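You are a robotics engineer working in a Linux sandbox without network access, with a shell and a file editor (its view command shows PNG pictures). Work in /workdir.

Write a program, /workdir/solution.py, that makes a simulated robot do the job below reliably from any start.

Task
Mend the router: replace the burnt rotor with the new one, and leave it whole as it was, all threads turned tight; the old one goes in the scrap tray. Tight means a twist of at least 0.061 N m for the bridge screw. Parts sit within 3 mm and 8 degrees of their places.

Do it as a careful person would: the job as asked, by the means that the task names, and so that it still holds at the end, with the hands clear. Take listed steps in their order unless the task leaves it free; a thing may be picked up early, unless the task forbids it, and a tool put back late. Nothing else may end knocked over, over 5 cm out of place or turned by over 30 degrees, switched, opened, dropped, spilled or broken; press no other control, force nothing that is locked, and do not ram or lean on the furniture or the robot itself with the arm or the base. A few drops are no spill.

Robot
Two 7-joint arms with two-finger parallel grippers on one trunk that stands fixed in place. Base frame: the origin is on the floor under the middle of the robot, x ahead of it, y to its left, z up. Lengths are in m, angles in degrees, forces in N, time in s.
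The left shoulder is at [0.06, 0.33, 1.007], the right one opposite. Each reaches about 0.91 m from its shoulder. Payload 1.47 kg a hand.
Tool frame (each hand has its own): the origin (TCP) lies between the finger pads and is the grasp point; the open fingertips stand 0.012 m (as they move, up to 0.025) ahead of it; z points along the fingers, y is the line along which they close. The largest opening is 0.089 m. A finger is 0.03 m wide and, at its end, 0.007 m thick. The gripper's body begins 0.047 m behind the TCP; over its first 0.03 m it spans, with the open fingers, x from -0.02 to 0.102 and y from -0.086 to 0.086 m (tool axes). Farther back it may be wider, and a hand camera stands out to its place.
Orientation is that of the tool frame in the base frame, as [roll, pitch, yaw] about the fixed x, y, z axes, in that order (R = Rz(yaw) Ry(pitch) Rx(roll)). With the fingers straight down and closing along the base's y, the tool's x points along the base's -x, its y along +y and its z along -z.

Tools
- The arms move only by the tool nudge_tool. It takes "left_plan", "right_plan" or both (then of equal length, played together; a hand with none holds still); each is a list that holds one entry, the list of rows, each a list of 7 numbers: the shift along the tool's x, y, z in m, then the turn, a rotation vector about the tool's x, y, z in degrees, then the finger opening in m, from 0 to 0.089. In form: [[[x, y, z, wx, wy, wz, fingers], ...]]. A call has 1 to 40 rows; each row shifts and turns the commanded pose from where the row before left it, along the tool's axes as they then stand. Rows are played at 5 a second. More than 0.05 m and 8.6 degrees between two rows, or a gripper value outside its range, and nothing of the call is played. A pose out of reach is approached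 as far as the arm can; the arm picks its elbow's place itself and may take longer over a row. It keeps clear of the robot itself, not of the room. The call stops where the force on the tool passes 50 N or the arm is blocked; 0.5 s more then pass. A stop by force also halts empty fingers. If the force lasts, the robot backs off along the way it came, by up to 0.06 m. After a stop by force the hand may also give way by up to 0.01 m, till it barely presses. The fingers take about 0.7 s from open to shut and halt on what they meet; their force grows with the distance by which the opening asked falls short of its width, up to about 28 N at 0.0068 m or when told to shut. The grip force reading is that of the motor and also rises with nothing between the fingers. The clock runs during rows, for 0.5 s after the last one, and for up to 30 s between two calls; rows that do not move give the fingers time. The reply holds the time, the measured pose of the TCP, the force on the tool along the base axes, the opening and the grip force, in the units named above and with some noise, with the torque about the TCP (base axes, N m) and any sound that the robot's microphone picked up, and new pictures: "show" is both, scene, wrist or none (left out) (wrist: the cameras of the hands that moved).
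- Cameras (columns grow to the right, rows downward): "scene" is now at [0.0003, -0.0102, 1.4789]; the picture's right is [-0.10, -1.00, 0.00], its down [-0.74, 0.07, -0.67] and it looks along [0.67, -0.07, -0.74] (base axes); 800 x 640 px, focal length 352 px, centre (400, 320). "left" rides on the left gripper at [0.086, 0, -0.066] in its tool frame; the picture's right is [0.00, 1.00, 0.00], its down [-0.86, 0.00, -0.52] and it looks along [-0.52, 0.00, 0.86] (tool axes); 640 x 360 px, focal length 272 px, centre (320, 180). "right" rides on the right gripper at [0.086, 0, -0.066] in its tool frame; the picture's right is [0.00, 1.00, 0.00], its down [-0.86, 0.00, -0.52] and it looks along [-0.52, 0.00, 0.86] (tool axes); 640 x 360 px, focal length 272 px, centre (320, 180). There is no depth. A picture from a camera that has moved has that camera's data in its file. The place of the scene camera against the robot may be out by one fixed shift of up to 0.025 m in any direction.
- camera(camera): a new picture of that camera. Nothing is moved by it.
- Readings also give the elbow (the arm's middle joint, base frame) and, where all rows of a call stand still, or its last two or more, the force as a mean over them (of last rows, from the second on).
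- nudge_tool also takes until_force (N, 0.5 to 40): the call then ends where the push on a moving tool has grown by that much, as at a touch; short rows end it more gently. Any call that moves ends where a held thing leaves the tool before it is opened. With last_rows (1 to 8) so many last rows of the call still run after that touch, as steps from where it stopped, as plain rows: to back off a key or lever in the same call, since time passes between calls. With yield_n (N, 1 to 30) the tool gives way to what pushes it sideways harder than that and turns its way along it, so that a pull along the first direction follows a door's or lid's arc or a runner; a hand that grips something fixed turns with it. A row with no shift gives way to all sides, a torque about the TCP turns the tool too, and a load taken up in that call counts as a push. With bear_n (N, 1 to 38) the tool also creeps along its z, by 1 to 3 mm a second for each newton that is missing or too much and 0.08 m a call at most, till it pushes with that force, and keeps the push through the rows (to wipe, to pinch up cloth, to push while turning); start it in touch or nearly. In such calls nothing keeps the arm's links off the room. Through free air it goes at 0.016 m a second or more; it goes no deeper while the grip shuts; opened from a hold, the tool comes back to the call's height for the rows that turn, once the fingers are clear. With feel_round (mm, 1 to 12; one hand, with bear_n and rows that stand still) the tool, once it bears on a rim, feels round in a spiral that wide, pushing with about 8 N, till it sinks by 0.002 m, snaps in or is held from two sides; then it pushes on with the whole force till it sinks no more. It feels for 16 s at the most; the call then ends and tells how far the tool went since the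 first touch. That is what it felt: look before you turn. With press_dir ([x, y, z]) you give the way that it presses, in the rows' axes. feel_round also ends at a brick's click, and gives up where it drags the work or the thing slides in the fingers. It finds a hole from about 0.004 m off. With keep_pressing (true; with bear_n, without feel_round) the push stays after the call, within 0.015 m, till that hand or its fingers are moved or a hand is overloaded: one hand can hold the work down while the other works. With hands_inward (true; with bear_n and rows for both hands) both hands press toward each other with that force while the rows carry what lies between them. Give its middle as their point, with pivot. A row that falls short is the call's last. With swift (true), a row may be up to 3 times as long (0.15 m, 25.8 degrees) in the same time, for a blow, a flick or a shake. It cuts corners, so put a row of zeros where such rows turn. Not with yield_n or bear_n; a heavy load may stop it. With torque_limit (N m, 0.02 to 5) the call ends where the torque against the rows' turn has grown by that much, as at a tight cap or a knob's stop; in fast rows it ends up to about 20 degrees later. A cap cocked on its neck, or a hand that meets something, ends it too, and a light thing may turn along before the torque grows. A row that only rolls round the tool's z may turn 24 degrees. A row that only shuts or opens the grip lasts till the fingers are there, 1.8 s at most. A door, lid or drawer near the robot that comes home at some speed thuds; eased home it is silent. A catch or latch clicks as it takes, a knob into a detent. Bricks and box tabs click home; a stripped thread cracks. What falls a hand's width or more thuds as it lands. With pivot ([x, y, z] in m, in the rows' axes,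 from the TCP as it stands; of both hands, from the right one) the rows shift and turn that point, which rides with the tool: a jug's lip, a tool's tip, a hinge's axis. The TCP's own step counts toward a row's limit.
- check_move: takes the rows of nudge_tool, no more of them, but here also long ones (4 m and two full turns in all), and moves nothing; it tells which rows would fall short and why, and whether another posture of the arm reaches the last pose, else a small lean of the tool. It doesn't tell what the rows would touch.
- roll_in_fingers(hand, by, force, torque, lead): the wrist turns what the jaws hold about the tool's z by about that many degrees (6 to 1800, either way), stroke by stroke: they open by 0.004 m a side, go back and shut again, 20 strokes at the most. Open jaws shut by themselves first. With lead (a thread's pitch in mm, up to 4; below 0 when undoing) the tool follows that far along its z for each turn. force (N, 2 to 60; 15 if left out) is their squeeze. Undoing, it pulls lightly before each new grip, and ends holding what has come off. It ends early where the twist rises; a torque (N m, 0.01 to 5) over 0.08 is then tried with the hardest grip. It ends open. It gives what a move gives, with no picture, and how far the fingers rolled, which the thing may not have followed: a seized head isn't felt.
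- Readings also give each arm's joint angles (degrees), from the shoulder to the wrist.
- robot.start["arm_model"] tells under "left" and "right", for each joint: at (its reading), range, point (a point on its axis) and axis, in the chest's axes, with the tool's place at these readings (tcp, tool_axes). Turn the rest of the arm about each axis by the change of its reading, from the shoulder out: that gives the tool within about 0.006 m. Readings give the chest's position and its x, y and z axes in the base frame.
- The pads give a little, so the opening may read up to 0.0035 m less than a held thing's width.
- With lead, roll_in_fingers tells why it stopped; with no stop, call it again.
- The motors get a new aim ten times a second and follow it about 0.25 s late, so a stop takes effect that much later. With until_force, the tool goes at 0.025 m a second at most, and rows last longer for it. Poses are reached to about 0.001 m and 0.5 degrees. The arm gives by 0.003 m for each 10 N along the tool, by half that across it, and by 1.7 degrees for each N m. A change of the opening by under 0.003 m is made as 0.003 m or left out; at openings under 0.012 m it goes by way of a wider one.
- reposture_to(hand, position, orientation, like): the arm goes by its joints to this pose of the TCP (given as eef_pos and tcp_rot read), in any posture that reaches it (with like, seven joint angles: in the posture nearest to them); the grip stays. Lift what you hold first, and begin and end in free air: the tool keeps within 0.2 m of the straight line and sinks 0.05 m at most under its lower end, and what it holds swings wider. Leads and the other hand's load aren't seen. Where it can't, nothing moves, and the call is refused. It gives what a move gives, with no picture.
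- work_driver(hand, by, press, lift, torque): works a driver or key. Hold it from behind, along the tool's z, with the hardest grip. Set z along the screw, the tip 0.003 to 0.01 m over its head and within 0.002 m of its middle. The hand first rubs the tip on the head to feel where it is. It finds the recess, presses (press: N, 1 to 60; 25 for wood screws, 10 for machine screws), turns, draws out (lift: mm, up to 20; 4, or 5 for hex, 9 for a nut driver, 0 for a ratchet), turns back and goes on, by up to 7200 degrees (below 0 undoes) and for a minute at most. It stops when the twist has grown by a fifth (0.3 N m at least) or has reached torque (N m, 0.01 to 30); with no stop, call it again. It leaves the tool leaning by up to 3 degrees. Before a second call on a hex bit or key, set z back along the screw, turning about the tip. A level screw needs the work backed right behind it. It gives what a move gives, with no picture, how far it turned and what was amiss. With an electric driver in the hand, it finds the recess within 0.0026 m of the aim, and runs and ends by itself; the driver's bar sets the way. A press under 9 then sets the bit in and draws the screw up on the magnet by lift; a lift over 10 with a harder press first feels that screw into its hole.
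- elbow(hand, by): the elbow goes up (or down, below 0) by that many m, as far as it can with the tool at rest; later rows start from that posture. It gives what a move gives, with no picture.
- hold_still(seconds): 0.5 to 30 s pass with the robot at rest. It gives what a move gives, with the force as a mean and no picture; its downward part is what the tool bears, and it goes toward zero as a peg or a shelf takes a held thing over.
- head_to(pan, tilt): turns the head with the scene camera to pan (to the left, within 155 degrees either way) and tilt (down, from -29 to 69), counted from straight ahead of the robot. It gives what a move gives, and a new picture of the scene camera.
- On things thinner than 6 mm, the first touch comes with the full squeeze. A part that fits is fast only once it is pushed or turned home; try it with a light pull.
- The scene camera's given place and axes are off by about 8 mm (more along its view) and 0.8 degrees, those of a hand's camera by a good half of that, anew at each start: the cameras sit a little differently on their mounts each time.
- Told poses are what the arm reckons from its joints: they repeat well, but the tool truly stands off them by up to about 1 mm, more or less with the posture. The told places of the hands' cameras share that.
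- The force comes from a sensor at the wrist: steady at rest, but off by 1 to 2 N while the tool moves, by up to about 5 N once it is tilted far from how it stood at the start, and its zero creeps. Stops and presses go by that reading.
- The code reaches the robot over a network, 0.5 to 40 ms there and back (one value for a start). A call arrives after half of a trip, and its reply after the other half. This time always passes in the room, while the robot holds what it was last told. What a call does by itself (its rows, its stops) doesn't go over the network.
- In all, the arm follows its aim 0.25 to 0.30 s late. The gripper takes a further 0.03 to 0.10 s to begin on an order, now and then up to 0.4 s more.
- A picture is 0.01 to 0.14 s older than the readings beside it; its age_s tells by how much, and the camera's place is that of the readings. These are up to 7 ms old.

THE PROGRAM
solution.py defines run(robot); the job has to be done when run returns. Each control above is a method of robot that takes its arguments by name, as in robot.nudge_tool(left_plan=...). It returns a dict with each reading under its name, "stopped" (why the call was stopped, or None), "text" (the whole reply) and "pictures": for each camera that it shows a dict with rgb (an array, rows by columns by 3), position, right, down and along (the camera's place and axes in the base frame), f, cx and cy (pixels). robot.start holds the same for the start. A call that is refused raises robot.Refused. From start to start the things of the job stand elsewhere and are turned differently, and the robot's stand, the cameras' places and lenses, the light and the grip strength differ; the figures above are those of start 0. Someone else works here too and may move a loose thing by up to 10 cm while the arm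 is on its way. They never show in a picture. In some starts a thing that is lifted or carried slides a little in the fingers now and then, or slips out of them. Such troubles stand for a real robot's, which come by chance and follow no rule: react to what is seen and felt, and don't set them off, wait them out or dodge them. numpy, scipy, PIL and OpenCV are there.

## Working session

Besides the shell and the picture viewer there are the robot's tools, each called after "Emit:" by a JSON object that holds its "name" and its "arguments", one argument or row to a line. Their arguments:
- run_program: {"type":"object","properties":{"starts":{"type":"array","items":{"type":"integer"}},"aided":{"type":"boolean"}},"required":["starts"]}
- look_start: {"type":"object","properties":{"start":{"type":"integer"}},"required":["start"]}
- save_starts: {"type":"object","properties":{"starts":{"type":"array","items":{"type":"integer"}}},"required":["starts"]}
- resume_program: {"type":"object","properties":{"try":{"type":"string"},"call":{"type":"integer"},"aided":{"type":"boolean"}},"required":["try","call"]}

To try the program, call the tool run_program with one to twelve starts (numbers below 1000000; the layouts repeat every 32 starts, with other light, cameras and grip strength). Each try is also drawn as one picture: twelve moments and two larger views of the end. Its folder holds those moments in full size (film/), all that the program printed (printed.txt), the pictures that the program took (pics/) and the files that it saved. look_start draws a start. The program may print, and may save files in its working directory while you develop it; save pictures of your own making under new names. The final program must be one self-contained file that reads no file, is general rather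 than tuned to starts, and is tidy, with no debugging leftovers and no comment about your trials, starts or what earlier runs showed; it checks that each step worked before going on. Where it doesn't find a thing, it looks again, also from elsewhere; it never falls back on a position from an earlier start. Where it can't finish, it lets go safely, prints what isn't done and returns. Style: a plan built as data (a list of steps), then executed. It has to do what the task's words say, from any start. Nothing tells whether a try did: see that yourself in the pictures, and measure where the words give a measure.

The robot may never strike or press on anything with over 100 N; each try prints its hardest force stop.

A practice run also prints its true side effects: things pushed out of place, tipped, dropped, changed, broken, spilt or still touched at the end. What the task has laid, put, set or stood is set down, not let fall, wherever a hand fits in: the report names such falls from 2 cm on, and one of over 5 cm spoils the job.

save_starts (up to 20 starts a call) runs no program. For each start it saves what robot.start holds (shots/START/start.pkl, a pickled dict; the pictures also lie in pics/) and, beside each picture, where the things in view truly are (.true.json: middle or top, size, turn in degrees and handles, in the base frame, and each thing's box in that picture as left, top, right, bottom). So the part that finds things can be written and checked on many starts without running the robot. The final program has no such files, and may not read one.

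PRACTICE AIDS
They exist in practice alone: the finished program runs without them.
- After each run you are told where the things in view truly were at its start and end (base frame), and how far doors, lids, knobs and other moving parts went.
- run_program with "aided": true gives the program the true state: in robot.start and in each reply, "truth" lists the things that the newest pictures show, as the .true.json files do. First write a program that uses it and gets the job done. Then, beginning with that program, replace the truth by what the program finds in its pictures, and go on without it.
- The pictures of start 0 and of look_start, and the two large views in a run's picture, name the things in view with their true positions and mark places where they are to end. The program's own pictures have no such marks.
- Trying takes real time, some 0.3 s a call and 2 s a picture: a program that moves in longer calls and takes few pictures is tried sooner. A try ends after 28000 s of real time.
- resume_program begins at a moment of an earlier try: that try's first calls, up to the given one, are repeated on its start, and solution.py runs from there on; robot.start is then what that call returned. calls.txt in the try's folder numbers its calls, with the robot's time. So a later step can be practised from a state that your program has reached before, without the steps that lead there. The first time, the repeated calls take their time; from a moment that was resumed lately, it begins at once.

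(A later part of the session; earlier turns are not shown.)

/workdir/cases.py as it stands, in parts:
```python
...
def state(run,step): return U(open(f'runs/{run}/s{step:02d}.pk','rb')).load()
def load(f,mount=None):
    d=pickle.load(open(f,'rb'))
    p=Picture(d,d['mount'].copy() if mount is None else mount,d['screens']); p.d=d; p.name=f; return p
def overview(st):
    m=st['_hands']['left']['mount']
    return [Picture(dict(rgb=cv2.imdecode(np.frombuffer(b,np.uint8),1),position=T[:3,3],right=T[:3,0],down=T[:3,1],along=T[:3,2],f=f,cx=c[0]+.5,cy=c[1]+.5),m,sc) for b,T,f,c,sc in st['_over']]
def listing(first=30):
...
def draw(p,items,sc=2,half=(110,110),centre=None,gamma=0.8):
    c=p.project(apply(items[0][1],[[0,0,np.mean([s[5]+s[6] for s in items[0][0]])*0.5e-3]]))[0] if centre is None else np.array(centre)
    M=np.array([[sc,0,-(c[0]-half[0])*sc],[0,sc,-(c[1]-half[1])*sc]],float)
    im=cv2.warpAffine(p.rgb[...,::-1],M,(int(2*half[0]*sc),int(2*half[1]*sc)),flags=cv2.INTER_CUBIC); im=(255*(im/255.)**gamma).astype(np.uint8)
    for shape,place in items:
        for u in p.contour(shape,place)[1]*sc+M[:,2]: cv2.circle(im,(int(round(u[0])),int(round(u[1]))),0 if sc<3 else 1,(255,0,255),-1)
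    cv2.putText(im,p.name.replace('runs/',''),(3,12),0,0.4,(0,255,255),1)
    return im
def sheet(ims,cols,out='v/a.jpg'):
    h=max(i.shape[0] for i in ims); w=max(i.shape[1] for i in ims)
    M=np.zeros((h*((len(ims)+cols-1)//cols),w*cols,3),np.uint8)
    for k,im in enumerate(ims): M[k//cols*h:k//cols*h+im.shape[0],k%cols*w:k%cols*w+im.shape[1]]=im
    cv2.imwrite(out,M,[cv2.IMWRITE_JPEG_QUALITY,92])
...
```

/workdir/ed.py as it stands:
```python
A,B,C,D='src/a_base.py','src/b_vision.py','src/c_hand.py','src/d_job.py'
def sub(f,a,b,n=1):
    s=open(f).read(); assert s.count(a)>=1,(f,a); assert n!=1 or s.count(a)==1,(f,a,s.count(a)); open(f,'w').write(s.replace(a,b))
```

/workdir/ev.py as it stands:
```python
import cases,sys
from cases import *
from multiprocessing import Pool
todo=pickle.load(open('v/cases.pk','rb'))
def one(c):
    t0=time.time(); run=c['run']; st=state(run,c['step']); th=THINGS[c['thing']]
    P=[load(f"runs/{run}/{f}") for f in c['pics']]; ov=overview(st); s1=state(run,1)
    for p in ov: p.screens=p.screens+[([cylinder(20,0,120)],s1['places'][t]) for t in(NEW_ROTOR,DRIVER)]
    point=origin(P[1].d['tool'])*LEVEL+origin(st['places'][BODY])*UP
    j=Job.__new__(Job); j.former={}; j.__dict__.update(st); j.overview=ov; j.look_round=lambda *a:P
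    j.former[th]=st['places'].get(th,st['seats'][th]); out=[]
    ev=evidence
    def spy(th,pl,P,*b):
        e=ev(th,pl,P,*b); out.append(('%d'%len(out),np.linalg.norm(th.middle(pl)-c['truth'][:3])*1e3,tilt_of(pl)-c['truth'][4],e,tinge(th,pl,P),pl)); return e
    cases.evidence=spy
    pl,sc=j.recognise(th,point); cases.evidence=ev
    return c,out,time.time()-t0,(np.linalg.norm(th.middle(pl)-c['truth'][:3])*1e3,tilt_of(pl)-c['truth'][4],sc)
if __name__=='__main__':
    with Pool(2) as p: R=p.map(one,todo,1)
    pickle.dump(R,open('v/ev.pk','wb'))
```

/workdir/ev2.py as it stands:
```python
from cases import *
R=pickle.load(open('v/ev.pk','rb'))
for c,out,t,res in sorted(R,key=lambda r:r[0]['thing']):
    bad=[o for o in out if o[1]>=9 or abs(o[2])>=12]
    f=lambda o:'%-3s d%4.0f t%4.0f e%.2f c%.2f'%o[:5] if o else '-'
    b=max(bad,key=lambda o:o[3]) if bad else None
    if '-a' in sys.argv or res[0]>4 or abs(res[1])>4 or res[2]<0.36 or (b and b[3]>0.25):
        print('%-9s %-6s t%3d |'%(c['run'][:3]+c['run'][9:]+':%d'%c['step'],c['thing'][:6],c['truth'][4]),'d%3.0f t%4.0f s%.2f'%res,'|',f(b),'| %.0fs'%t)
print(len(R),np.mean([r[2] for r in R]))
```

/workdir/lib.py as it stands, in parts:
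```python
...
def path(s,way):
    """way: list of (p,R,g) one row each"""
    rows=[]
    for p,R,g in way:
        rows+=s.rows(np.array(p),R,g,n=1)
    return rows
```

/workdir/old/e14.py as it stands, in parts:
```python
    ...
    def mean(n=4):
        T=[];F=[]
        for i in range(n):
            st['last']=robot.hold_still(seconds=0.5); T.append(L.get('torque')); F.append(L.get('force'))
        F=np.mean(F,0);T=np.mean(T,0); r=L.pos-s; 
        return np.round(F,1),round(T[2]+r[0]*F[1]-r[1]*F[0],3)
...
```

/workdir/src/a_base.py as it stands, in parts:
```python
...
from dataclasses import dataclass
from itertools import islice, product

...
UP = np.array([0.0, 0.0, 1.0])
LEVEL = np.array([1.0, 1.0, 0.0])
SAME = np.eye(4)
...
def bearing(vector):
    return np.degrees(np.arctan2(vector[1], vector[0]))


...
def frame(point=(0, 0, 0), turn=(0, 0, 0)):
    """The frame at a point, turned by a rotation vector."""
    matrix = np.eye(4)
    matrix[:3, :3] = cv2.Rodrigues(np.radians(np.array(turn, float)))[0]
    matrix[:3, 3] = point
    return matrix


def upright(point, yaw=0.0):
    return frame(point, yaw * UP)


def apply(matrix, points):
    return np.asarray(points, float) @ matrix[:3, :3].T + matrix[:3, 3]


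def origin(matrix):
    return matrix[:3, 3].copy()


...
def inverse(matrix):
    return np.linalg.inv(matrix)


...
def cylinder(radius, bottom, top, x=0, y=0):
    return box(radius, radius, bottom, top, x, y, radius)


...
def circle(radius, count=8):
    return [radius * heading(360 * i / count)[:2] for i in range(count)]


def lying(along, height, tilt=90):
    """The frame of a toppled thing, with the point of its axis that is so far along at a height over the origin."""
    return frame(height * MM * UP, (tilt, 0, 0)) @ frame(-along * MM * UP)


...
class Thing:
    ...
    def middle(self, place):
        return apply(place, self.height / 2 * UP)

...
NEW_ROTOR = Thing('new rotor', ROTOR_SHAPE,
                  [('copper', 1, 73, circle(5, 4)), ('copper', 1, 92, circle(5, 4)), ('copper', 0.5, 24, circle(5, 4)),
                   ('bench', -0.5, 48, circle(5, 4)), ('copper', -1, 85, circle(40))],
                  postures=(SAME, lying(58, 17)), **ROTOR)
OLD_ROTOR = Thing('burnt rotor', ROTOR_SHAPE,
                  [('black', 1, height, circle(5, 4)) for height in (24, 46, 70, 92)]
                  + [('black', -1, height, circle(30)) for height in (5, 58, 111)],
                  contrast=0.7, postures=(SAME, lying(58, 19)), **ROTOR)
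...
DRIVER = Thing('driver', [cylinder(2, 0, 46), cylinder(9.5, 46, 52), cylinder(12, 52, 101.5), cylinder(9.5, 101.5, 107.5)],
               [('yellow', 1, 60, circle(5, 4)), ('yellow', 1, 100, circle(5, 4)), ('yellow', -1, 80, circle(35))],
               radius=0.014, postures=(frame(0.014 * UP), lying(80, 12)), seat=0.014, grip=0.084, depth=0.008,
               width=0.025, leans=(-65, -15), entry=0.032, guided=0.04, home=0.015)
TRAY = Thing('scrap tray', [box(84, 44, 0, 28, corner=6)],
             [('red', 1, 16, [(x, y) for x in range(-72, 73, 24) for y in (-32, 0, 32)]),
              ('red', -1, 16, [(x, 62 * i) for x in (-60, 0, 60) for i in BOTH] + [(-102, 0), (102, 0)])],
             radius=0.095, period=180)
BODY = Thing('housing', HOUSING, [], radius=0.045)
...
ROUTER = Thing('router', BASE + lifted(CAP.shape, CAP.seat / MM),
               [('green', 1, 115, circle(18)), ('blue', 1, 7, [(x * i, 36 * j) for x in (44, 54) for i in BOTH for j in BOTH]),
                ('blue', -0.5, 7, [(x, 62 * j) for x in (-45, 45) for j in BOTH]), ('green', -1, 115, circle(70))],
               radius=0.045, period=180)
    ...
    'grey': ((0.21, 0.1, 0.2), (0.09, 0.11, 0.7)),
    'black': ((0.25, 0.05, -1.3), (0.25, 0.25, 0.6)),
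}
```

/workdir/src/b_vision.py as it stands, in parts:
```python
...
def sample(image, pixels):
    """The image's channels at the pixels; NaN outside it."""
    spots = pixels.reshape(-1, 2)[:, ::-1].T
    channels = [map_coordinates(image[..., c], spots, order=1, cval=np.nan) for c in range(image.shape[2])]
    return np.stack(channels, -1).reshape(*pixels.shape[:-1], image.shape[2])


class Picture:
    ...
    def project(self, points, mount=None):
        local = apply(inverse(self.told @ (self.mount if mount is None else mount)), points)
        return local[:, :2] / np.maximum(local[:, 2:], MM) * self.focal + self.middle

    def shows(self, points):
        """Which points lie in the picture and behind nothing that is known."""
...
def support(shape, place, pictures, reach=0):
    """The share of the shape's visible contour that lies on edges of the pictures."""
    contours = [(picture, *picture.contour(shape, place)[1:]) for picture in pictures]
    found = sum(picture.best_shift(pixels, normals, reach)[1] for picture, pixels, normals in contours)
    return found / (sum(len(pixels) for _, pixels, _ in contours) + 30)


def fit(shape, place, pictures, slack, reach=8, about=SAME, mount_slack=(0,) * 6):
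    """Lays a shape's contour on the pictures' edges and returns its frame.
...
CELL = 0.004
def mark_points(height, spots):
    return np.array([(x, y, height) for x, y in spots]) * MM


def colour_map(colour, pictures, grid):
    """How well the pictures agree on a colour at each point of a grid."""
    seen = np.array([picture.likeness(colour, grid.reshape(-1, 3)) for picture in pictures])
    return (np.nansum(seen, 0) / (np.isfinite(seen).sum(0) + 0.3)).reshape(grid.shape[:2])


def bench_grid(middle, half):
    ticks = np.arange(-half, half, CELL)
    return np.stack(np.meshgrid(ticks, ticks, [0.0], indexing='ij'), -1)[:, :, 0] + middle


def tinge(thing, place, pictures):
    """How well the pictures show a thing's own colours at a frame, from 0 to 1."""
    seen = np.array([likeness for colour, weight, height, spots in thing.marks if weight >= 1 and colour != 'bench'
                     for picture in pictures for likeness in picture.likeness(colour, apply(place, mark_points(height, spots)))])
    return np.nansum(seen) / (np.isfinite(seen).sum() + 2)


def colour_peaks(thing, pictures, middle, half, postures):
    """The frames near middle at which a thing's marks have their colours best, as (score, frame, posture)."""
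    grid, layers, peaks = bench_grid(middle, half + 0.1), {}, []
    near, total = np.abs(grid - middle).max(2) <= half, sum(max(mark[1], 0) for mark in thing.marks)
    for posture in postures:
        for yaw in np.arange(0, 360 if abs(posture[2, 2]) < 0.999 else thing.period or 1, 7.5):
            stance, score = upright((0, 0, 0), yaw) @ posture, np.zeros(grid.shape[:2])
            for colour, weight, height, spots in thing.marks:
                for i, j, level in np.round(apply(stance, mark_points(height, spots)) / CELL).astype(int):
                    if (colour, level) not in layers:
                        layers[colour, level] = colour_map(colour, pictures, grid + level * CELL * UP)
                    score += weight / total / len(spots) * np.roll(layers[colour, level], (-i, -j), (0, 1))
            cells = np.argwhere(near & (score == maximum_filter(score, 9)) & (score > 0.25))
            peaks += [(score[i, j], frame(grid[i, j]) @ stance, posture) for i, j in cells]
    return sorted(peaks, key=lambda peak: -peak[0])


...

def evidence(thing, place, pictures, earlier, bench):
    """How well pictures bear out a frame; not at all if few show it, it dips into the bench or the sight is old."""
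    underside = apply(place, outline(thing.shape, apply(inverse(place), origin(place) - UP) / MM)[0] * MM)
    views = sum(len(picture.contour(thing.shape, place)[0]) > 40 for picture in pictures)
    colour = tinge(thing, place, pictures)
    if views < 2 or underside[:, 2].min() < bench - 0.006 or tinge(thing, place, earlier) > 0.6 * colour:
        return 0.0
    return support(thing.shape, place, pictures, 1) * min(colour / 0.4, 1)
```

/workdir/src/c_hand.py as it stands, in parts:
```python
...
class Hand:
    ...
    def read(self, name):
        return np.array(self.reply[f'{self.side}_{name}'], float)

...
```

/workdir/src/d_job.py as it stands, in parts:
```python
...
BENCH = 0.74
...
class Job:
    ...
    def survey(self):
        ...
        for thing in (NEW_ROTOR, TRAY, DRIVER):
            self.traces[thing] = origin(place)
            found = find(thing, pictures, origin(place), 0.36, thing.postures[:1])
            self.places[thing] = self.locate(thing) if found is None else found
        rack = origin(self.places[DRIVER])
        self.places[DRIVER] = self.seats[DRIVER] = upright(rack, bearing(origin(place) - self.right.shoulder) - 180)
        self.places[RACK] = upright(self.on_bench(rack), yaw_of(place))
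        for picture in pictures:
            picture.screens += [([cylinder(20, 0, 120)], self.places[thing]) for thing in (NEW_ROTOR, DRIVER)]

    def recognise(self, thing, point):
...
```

```bash
cd /workdir && python - <<'EOF'
from ed import *
s=open(B).read()
i=s.index('def colour_peaks('); j=s.index('def evidence(')
s=s[:i]+'''def colour_peaks(thing, pictures, grid, allowed, postures):
    """The frames on a grid at which a thing's marks have their colours best, as (score, frame, posture)."""
    layers, peaks, total = {}, [], sum(max(mark[1], 0) for mark in thing.marks)
    for posture in postures:
        for yaw in np.arange(0, 360 if abs(posture[2, 2]) < 0.999 else thing.period or 1, 7.5):
            stance, score = upright((0, 0, 0), yaw) @ posture, np.zeros(grid.shape[:2])
            for colour, weight, height, spots in thing.marks:
                for i, j, level in np.round(apply(stance, mark_points(height, spots)) / CELL).astype(int):
                    if (colour, level) not in layers:
                        layers[colour, level] = colour_map(colour, pictures, grid + level * CELL * UP)
                    score += weight / total / len(spots) * np.roll(layers[colour, level], (-i, -j), (0, 1))
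            cells = np.argwhere(allowed & (score == maximum_filter(score, 9)) & (score > 0.25))
            peaks += [(score[i, j], frame(grid[i, j]) @ stance, posture) for i, j in cells]
    return sorted(peaks, key=lambda peak: -peak[0])


def find(thing, pictures, middle, half, postures=(SAME,), earlier=()):
    """The frame of a thing that rests within half of middle, by its colours and then its edges; or None.

    With earlier pictures, it is looked for only over the bench, and what they show too is not taken for it.
    """
    grid, found = bench_grid(middle, half + 0.1), []
    allowed = np.abs(grid - middle).max(2) <= half
    if earlier:
        bench = (colour_map('bench', [*pictures, *earlier], grid) > 0.35).astype(np.uint8)
        allowed &= cv2.morphologyEx(bench, cv2.MORPH_CLOSE, np.ones((41, 41))) > 0
    peaks = colour_peaks(thing, pictures, grid, allowed, postures)
    peaks = [peak for peak in peaks if peak[0] > 0.55 * peaks[0][0]]
    for _ in range(5):
        close = [np.linalg.norm(thing.middle(peak[1]) - thing.middle(peaks[0][1])) < 0.025 for peak in peaks]
        group, peaks = list(compress(peaks, close))[:72], list(compress(peaks, np.logical_not(close)))
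        group.sort(key=lambda peak: -peak[0] * support(thing.shape, peak[1], pictures, 8))
        for score, guess, posture in group[:2]:
            place = fit(thing.shape, guess, pictures, (10, 10, 0, 0, 0, 10), about=inverse(posture))
            edges = support(thing.shape, place, pictures, 4)
            shown = any(picture.shows(thing.middle(place)[None]) for picture in pictures)
            if edges > 0.2 * thing.contrast and shown and tinge(thing, place, earlier) < 0.4:
                found.append((score * edges, place))
    return max(found, key=lambda entry: entry[0])[1] if found else None


'''+s[j:]
open(B,'w').write(s)
sub(A,"import islice, product","import compress, product")
sub(A,"'black': ((0.25, 0.05, -1.3), (0.25, 0.25, 0.6))","'black': ((0.25, 0.05, -1.6), (0.25, 0.25, 0.85))")
sub(D,"picture.screens += [([cylinder(20, 0, 120)], self.places[thing]) for thing in (NEW_ROTOR, DRIVER)]",
"""picture.screens += [([cylinder(20, 0, 120)], self.places[thing]) for thing in (NEW_ROTOR, DRIVER)]
            picture.screens += [(TRAY.shape, self.places[TRAY])]""")
EOF
cat > mkcases.py <<'EOF'
from cases import *
NAMES={'cap':'router cap','bridge':'bearing bridge','driver':'hex screwdriver'}
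C=listing(); seen={}; todo=[]
for c in C:
    P=None
    for f in c['pics']:
        for t in pickle.load(open(f"runs/{c['run']}/{f}",'rb'))['truth'] or []:
            if t['name']==NAMES.get(c['thing'],c['thing']) and 'centre' in t: P=(*t['centre'],t['yaw'],t['tilt'])
    if P is None: continue
    c['truth']=P
    k=(c['run'],c['step'],c['thing'],P and tuple(np.round(P[:2],2))); seen[k]=seen.get(k,0)+1
    easy=P[4]<3 and c['thing'] in('brush ring','cap','bridge') and len(todo)%3
    if seen[k]<=(4 if c['run'].endswith('47_start27') else 1) and not easy: todo.append(c)
pickle.dump(todo,open('v/cases.pk','wb')); print(len(todo))
EOF
python mkcases.py; sed -i 's/for t in(NEW_ROTOR,DRIVER)\]/for t in(NEW_ROTOR,DRIVER)]+[(TRAY.shape,s1["places"][TRAY])]/; s/st\[.places.\].get(th,st\[.seats.\]\[th\])/st["places"].get(th,st["seats"].get(th))/' ev.py
cat > t.py <<'EOF'
from cases import *
v={24:[],46:[],70:[],92:[]}
for c in pickle.load(open('v/cases.pk','rb')):
    if c['thing']=='burnt rotor' and c['truth'][4]>80 and c['truth'][2]>0.7:
        P=[load(f"runs/{c['run']}/{f}") for f in c['pics']]; T=c['truth']; th=OLD_ROTOR
        pl=max((upright((*T[:2],T[2]-0.018),T[3]+t)@lying(60,18) for t in(0,180)),key=lambda p:support(th.shape,p,P,3))
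        o=[]
        for h in v:
            pts=apply(pl,mark_points(h,circle(5,4))); s=np.concatenate([sample(p.tint,p.project(pts))[p.shows(pts)] for p in P])
            if len(s): o.append(np.median(s,0).round(2).tolist())
        print(c['run'],o,'%.2f'%tinge(th,pl,P))
EOF
python t.py
```

```text
54
041_start17 [[0.28999999165534973, 0.10999999940395355, -0.7799999713897705], [0.25999999046325684, 0.09000000357627869, -0.9700000286102295], [0.33000001311302185, 0.09000000357627869, -0.9300000071525574], [0.38999998569488525, 0.05000000074505806, -0.7900000214576721]] 0.86
046_start20 [[0.25, 0.10000000149011612, -0.7300000190734863], [0.25999999046325684, 0.10999999940395355, -0.6899999976158142], [0.3199999928474426, 0.09000000357627869, -1.0099999904632568], [0.33000001311302185, 0.05999999865889549, -0.7699999809265137]] 0.84
047_start10 [[0.27000001072883606, 0.09000000357627869, -0.7099999785423279], [0.25999999046325684, 0.07000000029802322, -0.699999988079071], [0.30000001192092896, 0.09000000357627869, -0.8199999928474426], [0.3400000035762787, 0.05000000074505806, -0.7400000095367432]] 0.80
047_start10 [[0.30000001192092896, 0.07999999821186066, -0.800000011920929], [0.27000001072883606, 0.07999999821186066, -0.8600000143051147], [0.3100000023841858, 0.07999999821186066, -0.9599999785423279], [0.3499999940395355, 0.05999999865889549, -0.9300000071525574]] 0.89
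047_start10 [[0.3100000023841858, 0.07999999821186066, -0.8700000047683716], [0.2800000011920929, 0.07999999821186066, -0.7799999713897705], [0.2800000011920929, 0.07000000029802322, -0.8399999737739563], [0.36000001430511475, 0.029999999329447746, -1.0499999523162842]] 0.84
047_start10 [[0.3100000023841858, 0.07000000029802322, -0.9700000286102295], [0.28999999165534973, 0.07000000029802322, -0.9800000190734863], [0.3100000023841858, 0.09000000357627869, -0.9100000262260437], [0.3700000047683716, 0.03999999910593033, -0.8799999952316284]] 0.90
047_start10 [[0.30000001192092896, 0.07000000029802322, -0.9800000190734863], [0.2800000011920929, 0.07000000029802322, -0.9800000190734863], [0.3100000023841858, 0.09000000357627869, -0.9399999976158142], [0.3700000047683716, 0.05000000074505806, -0.8700000047683716]] 0.90
047_start20 [[0.3100000023841858, 0.10000000149011612, -0.9300000071525574], [0.27000001072883606, 0.09000000357627869, -0.8600000143051147], [0.30000001192092896, 0.10999999940395355, -0.7599999904632568], [0.36000001430511475, 0.07000000029802322, -0.7300000190734863]] 0.86
047_start23 [[0.25999999046325684, 0.10000000149011612, -0.8700000047683716], [0.23000000417232513, 0.10999999940395355, -0.8799999952316284], [0.30000001192092896, 0.10999999940395355, -0.8399999737739563], [0.36000001430511475, 0.05000000074505806, -0.8100000023841858]] 0.84
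047_start23 [[0.30000001192092896, 0.09000000357627869, -0.9599999785423279], [0.23999999463558197, 0.09000000357627869, -0.8399999737739563], [0.28999999165534973, 0.10999999940395355, -0.8700000047683716], [0.36000001430511475, 0.05000000074505806, -0.8600000143051147]] 0.88
047_start23 [[0.36000001430511475, 0.10000000149011612, -1.090000033378601], [0.2800000011920929, 0.11999999731779099, -0.9100000262260437], [0.28999999165534973, 0.10999999940395355, -0.9700000286102295], [0.3499999940395355, 0.07000000029802322, -0.8799999952316284]] 0.89
047_start27 [[0.20000000298023224, 0.10000000149011612, -0.14000000059604645], [0.2199999988079071, 0.11999999731779099, -0.2199999988079071], [0.2800000011920929, 0.10999999940395355, -1.0099999904632568], [0.3100000023841858, 0.07000000029802322, -0.6299999952316284]] 0.68
047_start27 [[0.20000000298023224, 0.10000000149011612, -0.11999999731779099], [0.20999999344348907, 0.10999999940395355, -0.23999999463558197], [0.28999999165534973, 0.10000000149011612, -0.8700000047683716], [0.3199999928474426, 0.07999999821186066, -0.9100000262260437]] 0.70
047_start27 [[0.3499999940395355, 0.09000000357627869, -1.25], [0.36000001430511475, 0.07000000029802322, -0.949999988079071]] 0.73
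047_start27 [[0.27000001072883606, 0.10000000149011612, -0.6000000238418579], [0.25, 0.10000000149011612, -0.6499999761581421], [0.3100000023841858, 0.10000000149011612, -0.8999999761581421], [0.3799999952316284, 0.05999999865889549, -0.7799999713897705]] 0.78
```

```bash
cd /workdir && python - <<'EOF'
from ed import *
sub(A,"'black': ((0.25, 0.05, -1.6), (0.25, 0.25, 0.85))","'black': ((0.29, 0.08, -0.95), (0.2, 0.15, 0.75))")
EOF
cat > reg.py <<'EOF'
import cases,sys
from cases import *
from multiprocessing import Pool
def tr(P,n):
    for p in P:
        for t in p.d['truth'] or []:
            if t['name']==n and 'centre' in t: return np.array(t['centre'])
def one(run):
    out=[]; t0=time.time()
    if not os.path.exists(f'runs/{run}/s01.pk'): return run,out
    st=state(run,1); m=st['_hands']['left']['mount']; R=st['places'][BODY]
    P=[load(f,m.copy()) for f in sorted(glob.glob(f'runs/{run}/p00_*'))]
    r=find(ROUTER,[load(p.name) for p in P[:2]],(0.62,0.05,BENCH),0.25); out.append(('router',None if r is None else np.linalg.norm((origin(r)-origin(R))[:2])*1e3/3))
    for p in P: p.screens.append((ROUTER.shape,R))
    for th,n in((NEW_ROTOR,'new rotor'),(TRAY,'scrap tray'),(DRIVER,'hex screwdriver')):
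        r=find(th,P,origin(R),0.36,th.postures[:1]); t=tr(P,n)
        if t is not None: out.append((n[:3],None if r is None else np.linalg.norm((th.middle(r)-t)[:2])*1e3))
    L=open(f'runs/{run}/log.txt').read().split('\n')
    for i,l in enumerate(L):
        if 'picture p08' in l and 'find burnt' in L[i+1] and any('scrap.move' in x for x in L[i-4:i]):
            p=load(f'runs/{run}/'+l.split()[-1]); t=tr([p],'burnt rotor'); c=tr([p],'scrap tray')
            if t is None or c is None: continue
            r=find(OLD_ROTOR,[p],c*LEVEL+origin(R)*UP,0.045,OLD_ROTOR.postures[1:]); out.append(('scrapped',None if r is None else np.linalg.norm((OLD_ROTOR.middle(r)-t)[:2])*1e3/3))
    return run,out,time.time()-t0
if __name__=='__main__':
    runs=[r.split('/')[1] for r in sorted(glob.glob('runs/0*')) if int(r[5:8]) in map(int,sys.argv[1].split(','))]
    with Pool(2) as p: R=p.map(one,runs,1)
    for run,out,*t in R:
        bad=[(n,d and round(d,1)) for n,d in out if d is None or d>2.5]
        if bad: print(run,bad)
    print(len(R),sum(len(r[1]) for r in R),np.mean([r[2] for r in R if len(r)>2]))
EOF
export OMP_NUM_THREADS=1 OPENBLAS_NUM_THREADS=1; time python reg.py 38,41,46,47
```

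```text
038_start45 [('router', np.float64(2.8)), ('scr', np.float64(2.6)), ('hex', np.float64(2.5))]
041_start15 [('router', np.float64(2.6))]
041_start18 [('router', np.float64(3.2)), ('scr', np.float64(3.1))]
041_start19 [('router', np.float64(2.7))]
046_start18 [('router', np.float64(3.3)), ('scr', np.float64(2.8))]
046_start22 [('router', np.float64(3.5))]
047_start20 [('router', np.float64(2.6))]
047_start25 [('router', np.float64(3.4))]
30 144 6.813795169194539
real	1m45.902s
user	3m22.683s
sys	0m0.491s
```

```bash
cd /workdir && export OMP_NUM_THREADS=1 OPENBLAS_NUM_THREADS=1; (time python ev.py) > v/ev.out 2>&1; tail -5 v/ev.out; python ev2.py
```

```text
real	8m18.318s
user	16m25.968s
sys	0m0.500s
04716:7   brush  t 24 | d  1 t   2 s0.48 | 2   d   6 t -24 e0.29 c0.61 | 30s
04725:7   brush  t 13 | d  1 t   0 s0.67 | 0   d   7 t -13 e0.50 c0.83 | 5s
04725:10  brush  t 13 | d  1 t   0 s0.70 | 0   d   7 t -13 e0.53 c0.81 | 5s
04621:8   burnt  t  1 | d  1 t   0 s0.46 | 10  d  46 t  24 e0.27 c0.56 | 33s
04720:8   burnt  t 90 | d  2 t   0 s0.44 | 9   d 304 t -86 e0.31 c0.31 | 17s
04720:8   burnt  t 90 | d1179 t -90 s0.17 | 8   d1158 t -82 e0.20 c0.35 | 15s
04723:8   burnt  t 90 | d  1 t   0 s0.35 | 1   d 161 t -90 e0.12 c0.24 | 16s
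04727:8   burnt  t 90 | d219 t   0 s0.14 | 3   d 222 t -68 e0.16 c0.34 | 28s
04727:8   burnt  t 90 | d 31 t   0 s0.20 | 1   d  31 t   0 e0.20 c0.51 | 28s
04727:8   burnt  t 90 | d175 t -90 s0.08 | 6   d 175 t -88 e0.08 c0.21 | 17s
04727:8   burnt  t 90 | d175 t -90 s0.14 | 0   d 175 t -90 e0.14 c0.26 | 16s
04616:1   cap    t124 | d 14 t -34 s0.24 | 9   d  15 t -33 e0.29 c0.83 | 31s
03848:14  driver t 91 | d  3 t  -1 s0.34 | 7   d 246 t -88 e0.00 c0.00 | 11s
04116:14  driver t 91 | d216 t -91 s0.00 | 4   d 226 t -89 e0.03 c0.13 | 9s
04117:9   new ro t 90 | d  6 t   0 s0.39 | 1   d 328 t -90 e0.06 c0.16 | 14s
04118:9   new ro t 90 | d  1 t   0 s0.35 | 1   d 156 t -90 e0.05 c0.09 | 15s
54 18.390880054897732
```

```bash
cd /workdir && cat > t.py <<'EOF'
import cases
from cases import *
run='047_start27'; st=state(run,8); ov=overview(st); th=OLD_ROTOR; ims=[]
for k in (28,40):
    P=[load(f'runs/{run}/p08_0{k+i}.pkl') for i in range(4)]
    pl=max((upright((0.484,0.03,0.7393),73+t)@lying(60,17) for t in(0,180)),key=lambda p:support(th.shape,p,P,3)); pl=fit(th.shape,pl,P,(3,3,3,6,6,0))
    print(th.middle(pl),bearing(pl[:3,2]),[round(float(np.mean([colour_map(c,P,apply(pl,mark_points(h,sp))[None])])),2) for c,w,h,sp in th.marks])
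    _fit=fit
    def fit2(shape,guess,pics,*a,**k):
        r=_fit(shape,guess,pics,*a,**k); print('guess',th.middle(guess),round(bearing(guess[:3,2])),'%.2f'%support(shape,guess,pics,8),'->',th.middle(r),round(bearing(r[:3,2])),'%.2f'%support(shape,r,pics,4)); return r
    cases.fit=fit2; r=find(th,P,np.array([0.6,0.04,0.7393]),0.3,th.postures[1:],ov); cases.fit=_fit
    ims+=[draw(p,[(th.shape,pl)],2,(70,55)) for p in P]
R=pickle.load(open('v/ev.pk','rb'))
c,out,_,_=[r for r in R if r[0]['run']=='047_start20' and r[0]['step']==8][0]
ims+=[draw(load(f"runs/{c['run']}/{f}"),[(th.shape,out[9][5])],2,(70,55)) for f in c['pics']]
sheet(ims,4)
EOF
python t.py | sed 's/np.float64//g'
```

```text
[0.484 0.032 0.757] -16.27191491847799 [0.16, 0.17, 0.6, 0.87, 0.28, 0.17, 0.28]
guess [0.485 0.024 0.758] -15 0.38 -> [0.485 0.032 0.758] -16 0.48
guess [0.481 0.027 0.758] -23 0.31 -> [0.485 0.032 0.758] -17 0.48
guess [0.4   0.029 0.758] 105 0.16 -> [0.397 0.037 0.758] 95 0.11
guess [0.404 0.053 0.758] 97 0.13 -> [0.389 0.053 0.758] 100 0.14
guess [0.479 0.029 0.758] 158 0.16 -> [0.485 0.036 0.758] 157 0.21
guess [0.4   0.027 0.758] -83 0.14 -> [0.394 0.018 0.758] -81 0.20
guess [0.423 0.028 0.758] -173 0.17 -> [0.421 0.03  0.758] -173 0.15
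guess [0.368 0.287 0.758] -75 0.18 -> [0.354 0.298 0.758] -72 0.16
guess [0.364 0.306 0.758] 90 0.16 -> [0.353 0.307 0.758] 89 0.15
[0.484 0.031 0.757] -16.24902035881863 [0.89, 0.22, 0.66, 0.89, 0.23, 0.19, 0.25]
guess [0.485 0.024 0.758] -15 0.33 -> [0.483 0.031 0.758] -16 0.37
guess [0.485 0.027 0.758] -23 0.23 -> [0.484 0.033 0.758] -20 0.29
guess [0.509 0.028 0.758] 15 0.09 -> [0.511 0.037 0.758] 13 0.11
guess [0.527 0.016 0.758] 165 0.10 -> [0.531 0.022 0.758] 164 0.10
guess [ 0.416 -0.049  0.758] -75 0.13 -> [ 0.404 -0.057  0.758] -77 0.13
guess [ 0.416 -0.047  0.758] 105 0.06 -> [ 0.408 -0.056  0.758] 101 0.10
guess [0.356 0.329 0.758] 97 0.15 -> [0.348 0.333 0.758] 98 0.15
guess [0.36  0.305 0.758] 97 0.14 -> [0.353 0.302 0.758] 99 0.15
guess [0.516 0.002 0.758] 90 0.13 -> [0.523 0.004 0.758] 95 0.12
guess [0.52  0.001 0.758] 105 0.11 -> [0.519 0.006 0.758] 109 0.09
```

View /workdir/v/a.jpg

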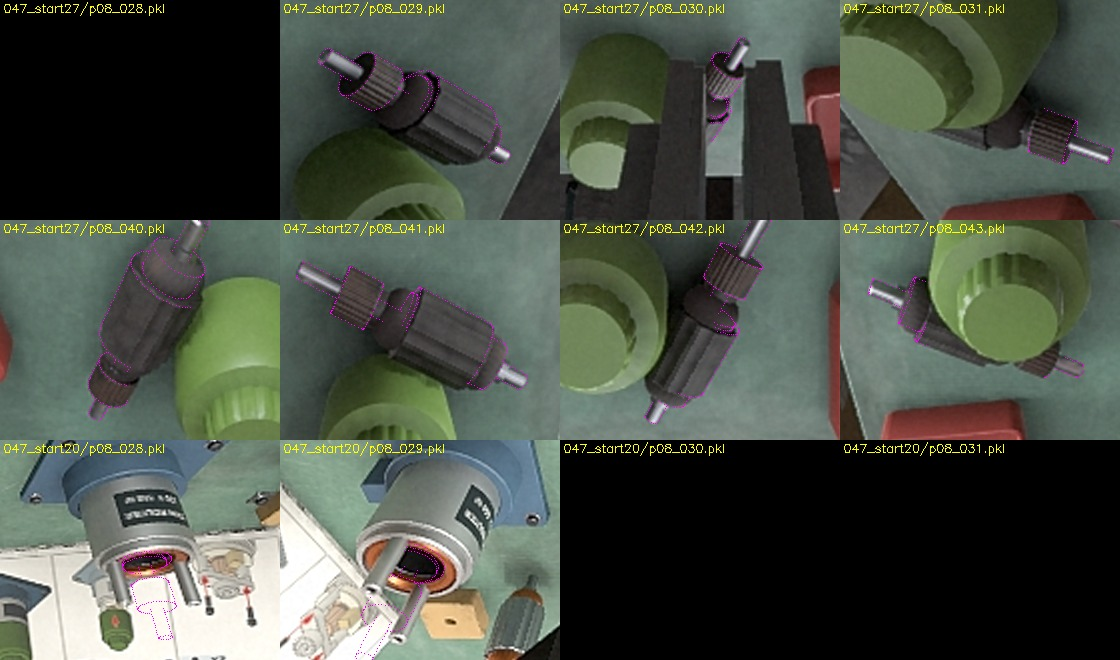

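```bash
cd /workdir && wc -l src/*.py && cat src/a_base.py
```

```text
  234 src/a_base.py
  242 src/b_vision.py
  200 src/c_hand.py
  758 src/d_job.py
 1434 total
"""Mends the router: swaps its burnt rotor for the new one and builds it up again.

The left hand takes the router apart and puts it together; the right hand tightens the bridge
screws with the hex driver. Shapes are in millimetres, everything else in metres and degrees.
A frame is a 4 x 4 matrix; a hand's pose is [x, y, z, yaw, lean].
"""
from contextlib import suppress
from dataclasses import dataclass
from itertools import compress, product

import cv2
import numpy as np
from scipy.ndimage import map_coordinates, maximum_filter
from scipy.spatial.transform import Rotation


class Trouble(Exception):
    """A step did not work out."""


class OutOfReach(Trouble):
    """An arm fell short of its goal."""


# ---------------------------------------------------------------- geometry

MM = 0.001
UP = np.array([0.0, 0.0, 1.0])
LEVEL = np.array([1.0, 1.0, 0.0])
SAME = np.eye(4)


def heading(yaw):
    return np.array([np.cos(np.radians(yaw)), np.sin(np.radians(yaw)), 0.0])


def bearing(vector):
    return np.degrees(np.arctan2(vector[1], vector[0]))


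def nearest(angle, to, period=360):
    return angle + period * round((to - angle) / period)


def frame(point=(0, 0, 0), turn=(0, 0, 0)):
    """The frame at a point, turned by a rotation vector."""
    matrix = np.eye(4)
    matrix[:3, :3] = cv2.Rodrigues(np.radians(np.array(turn, float)))[0]
    matrix[:3, 3] = point
    return matrix


def upright(point, yaw=0.0):
    return frame(point, yaw * UP)


def apply(matrix, points):
    return np.asarray(points, float) @ matrix[:3, :3].T + matrix[:3, 3]


def origin(matrix):
    return matrix[:3, 3].copy()


def yaw_of(matrix, near=160, period=360):
    return nearest(bearing(matrix[:3, 1]) - 90, near, period)


def tilt_of(matrix):
    return np.degrees(np.arccos(np.clip(matrix[2, 2], -1, 1)))


def toppled(matrix):
    return tilt_of(matrix) > 40


def inverse(matrix):
    return np.linalg.inv(matrix)


def moved(place, change, about):
    """The place after a change that is given in a frame riding with it."""
    return place @ about @ change @ inverse(about)


def pose(point, yaw, lean=0.0):
    """Fingers down at lean 0; the camera sits behind the yaw's heading, a lean tips the fingers along it."""
    return np.array([*point, yaw, lean], float)


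def raised(goal, height):
    return goal + np.r_[height * UP, 0, 0]


def tool_frame(goal):
    return upright(goal[:3], goal[3]) @ frame(turn=(0, 180 - goal[4], 0))


def pose_with(local, point, yaw, lean=0.0):
    """The pose that brings a point of the tool frame to a point in the room."""
    return pose(point - apply(tool_frame(pose((0, 0, 0), yaw, lean)), local), yaw, lean)


# ---------------------------------------------------------------- the things

def box(half_x, half_y, bottom, top, x=0, y=0, corner=0.3):
    return corner, x, y, half_x, half_y, bottom, top


def cylinder(radius, bottom, top, x=0, y=0):
    return box(radius, radius, bottom, top, x, y, radius)


def lifted(shape, height):
    return [(*solid[:5], solid[5] + height, solid[6] + height) for solid in shape]


def circle(radius, count=8):
    return [radius * heading(360 * i / count)[:2] for i in range(count)]


def lying(along, height, tilt=90):
    """The frame of a toppled thing, with the point of its axis that is so far along at a height over the origin."""
    return frame(height * MM * UP, (tilt, 0, 0)) @ frame(-along * MM * UP)


BOTH = (-1, 1)
STANDING = (-70, 40)      # the hand's leans between which it can stand a thing on the bench


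@dataclass(eq=False)
class Thing:
    """Its frame has the origin at its foot, and y along the line on which the fingers close on it."""
    name: str
    shape: list
    marks: list          # (colour, weight, height, spots): what it looks like from afar
    radius: float
    contrast: float = 1.0          # how well its edges show
    period: int = 0      # turn after which it looks the same; 0 if it is round
    postures: tuple = (SAME,)      # its frame over the bench as it stands, and as it lies when it has toppled
    seat: float = 0.0    # height of its foot over the bench when it is in its place
    grip: float = 0.0    # height of the grip over its foot
    depth: float = 0.0   # how far ahead of the TCP the pads take it
    width: float = 0.0
    leans: tuple = (-10, 10)       # between which the hand can put it in
    pull: float = 10.0   # N that it may take to lift it
    entry: float = 0.0   # height over its seat from which on it can catch
    guided: float = 0.0  # height over its seat under which it is guided, and may be pushed
    home: float = 0.003  # height over its seat under which nothing else can stop it

    @property
    def height(self):
        return max(solid[6] for solid in self.shape) * MM

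    @property
    def perches(self):
        """Its postures when it has fallen on the housing."""
        return [lying(self.height / MM / 2, height, tilt) for height in range(88, 150, 8) for tilt in (0, 22, 45, 68, 90)]

    def middle(self, place):
        return apply(place, self.height / 2 * UP)

    def grip_point(self, place):
        return apply(place, self.grip * UP)

    def turned_like(self, place, former):
        """Of the frames in which it looks the same, the one that is turned least from a former one."""
        yaw = yaw_of(place, yaw_of(former), self.period) if self.period else yaw_of(former)
        return place if toppled(place) else place @ frame(turn=(yaw - yaw_of(place)) * UP)


SCREW_SPAN = 0.023
BASE = ([box(61.7, 50, 0, 7.2, corner=5), cylinder(41, 7.2, 30.3), cylinder(32.9, 30.3, 78)]
        + [cylinder(4.1, 7.7, 8.7, 52 * i, 40 * j) for i in BOTH for j in BOTH])
HOUSING = BASE + [box(8, 10, 7.2, 30.3, 0, -45), cylinder(29.1, 78, 83)] + [cylinder(5.1, 83, 112, 23 * i) for i in BOTH]
ROTOR_SHAPE = [cylinder(3.9, 0, 119), cylinder(12, 18, 29), cylinder(17.1, 29, 67), cylinder(13.7, 67, 69),
               cylinder(11.3, 83, 99.3)]
ROTOR = dict(radius=0.018, seat=0.010, grip=0.091, depth=0.017, width=0.0228, leans=STANDING, pull=8, entry=0.074,
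             guided=0.06, home=0.007)

CAP = Thing('cap', [cylinder(32.9, 0.6, 51.5), cylinder(30, 51.5, 57.7), cylinder(20, 57.7, 73.6)],
            [('green', 1, 20, circle(24)), ('green', 1, 60, circle(14)), ('green', -1, 40, circle(70))],
            radius=0.034, postures=(SAME, lying(35, 33), lying(37, 37, 124), lying(37, 37, 180)), seat=0.078, grip=0.030, depth=0.010, width=0.066, pull=30,
            entry=0.052, guided=0.02, home=0.015)
BRIDGE = Thing('bridge', [box(28.1, 9.2, 6, 13.3, corner=6), cylinder(11.9, 6, 22.4), cylinder(9.4, 22.4, 22.4),
                          cylinder(4.3, 22.4, 22.4)],
               [('grey', 1, 22, circle(8)), ('bench', -1, 13, [(x, y) for x in (-24, -16, 16, 24) for y in (-5, 5)]),
                ('bench', 1, 8, circle(48))],
               radius=0.028, period=180, postures=(SAME, lying(11, 11, 76)), seat=0.107, grip=0.014, depth=0.016,
               width=0.024, pull=18, entry=0.018)
RING = Thing('brush ring', [cylinder(28.9, 0, 9.5), cylinder(14.7, 9.5, 9.5)]
             + [box(5.9, 7.1, 9.5, 22.2, 0, 21 * i) for i in BOTH],
             [('grey', 1, 9, [(15 * i, 15 * j) for i in BOTH for j in BOTH]), ('brass', 1, 21, [(0, -21), (0, 21)]),
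              ('bench', 0.5, 5, circle(50))],
             radius=0.03, period=180, seat=0.084, grip=0.016, depth=0.0145, width=0.056,
             entry=0.028, guided=0.0255, home=0.008)
NEW_ROTOR = Thing('new rotor', ROTOR_SHAPE,
                  [('copper', 1, 73, circle(5, 4)), ('copper', 1, 92, circle(5, 4)), ('copper', 0.5, 24, circle(5, 4)),
                   ('bench', -0.5, 48, circle(5, 4)), ('copper', -1, 85, circle(40))],
                  postures=(SAME, lying(58, 17)), **ROTOR)
OLD_ROTOR = Thing('burnt rotor', ROTOR_SHAPE,
                  [('black', 1, height, circle(5, 4)) for height in (24, 46, 70, 92)]
                  + [('black', -1, height, circle(30)) for height in (5, 58, 111)],
                  contrast=0.7, postures=(SAME, lying(58, 19)), **ROTOR)
ROTORS = NEW_ROTOR, OLD_ROTOR
DRIVER = Thing('driver', [cylinder(2, 0, 46), cylinder(9.5, 46, 52), cylinder(12, 52, 101.5), cylinder(9.5, 101.5, 107.5)],
               [('yellow', 1, 60, circle(5, 4)), ('yellow', 1, 100, circle(5, 4)), ('yellow', -1, 80, circle(35))],
               radius=0.014, postures=(frame(0.014 * UP), lying(80, 12)), seat=0.014, grip=0.084, depth=0.008,
               width=0.025, leans=(-65, -15), entry=0.032, guided=0.04, home=0.015)
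TRAY = Thing('scrap tray', [box(84, 44, 0, 28, corner=6)],
             [('red', 1, 16, [(x, y) for x in range(-72, 73, 24) for y in (-32, 0, 32)]),
              ('red', -1, 16, [(x, 62 * i) for x in (-60, 0, 60) for i in BOTH] + [(-102, 0), (102, 0)])],
             radius=0.095, period=180)
BODY = Thing('housing', HOUSING, [], radius=0.045)
RACK = Thing('rack', [box(12, 13, 14, 46), box(54, 15, 0, 14, 32)], [], radius=0.055)
ROUTER = Thing('router', BASE + lifted(CAP.shape, CAP.seat / MM),
               [('green', 1, 115, circle(18)), ('blue', 1, 7, [(x * i, 36 * j) for x in (44, 54) for i in BOTH for j in BOTH]),
                ('blue', -0.5, 7, [(x, 62 * j) for x in (-45, 45) for j in BOTH]), ('green', -1, 115, circle(70))],
               radius=0.045, period=180)

# Middle and spread of log(red / green), log(blue / green) and log(green), counted from the bench's.
COLOURS = {
    'bench': ((0, 0, 0), (0.08, 0.07, 0.7)),
    'green': ((-0.03, -0.5, 0), (0.13, 0.2, 0.9)),
    'blue': ((-0.03, 0.32, -0.35), (0.13, 0.12, 0.7)),
    'red': ((1.1, 0.04, -0.75), (0.35, 0.17, 0.9)),
    'copper': ((0.69, -0.41, -0.4), (0.24, 0.2, 0.9)),
    'brass': ((0.48, -0.58, -0.1), (0.17, 0.2, 0.8)),
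    'yellow': ((0.52, -1.2, -0.1), (0.25, 0.4, 0.9)),
    'grey': ((0.21, 0.1, 0.2), (0.09, 0.11, 0.7)),
    'black': ((0.29, 0.08, -0.95), (0.2, 0.15, 0.75)),
}
```

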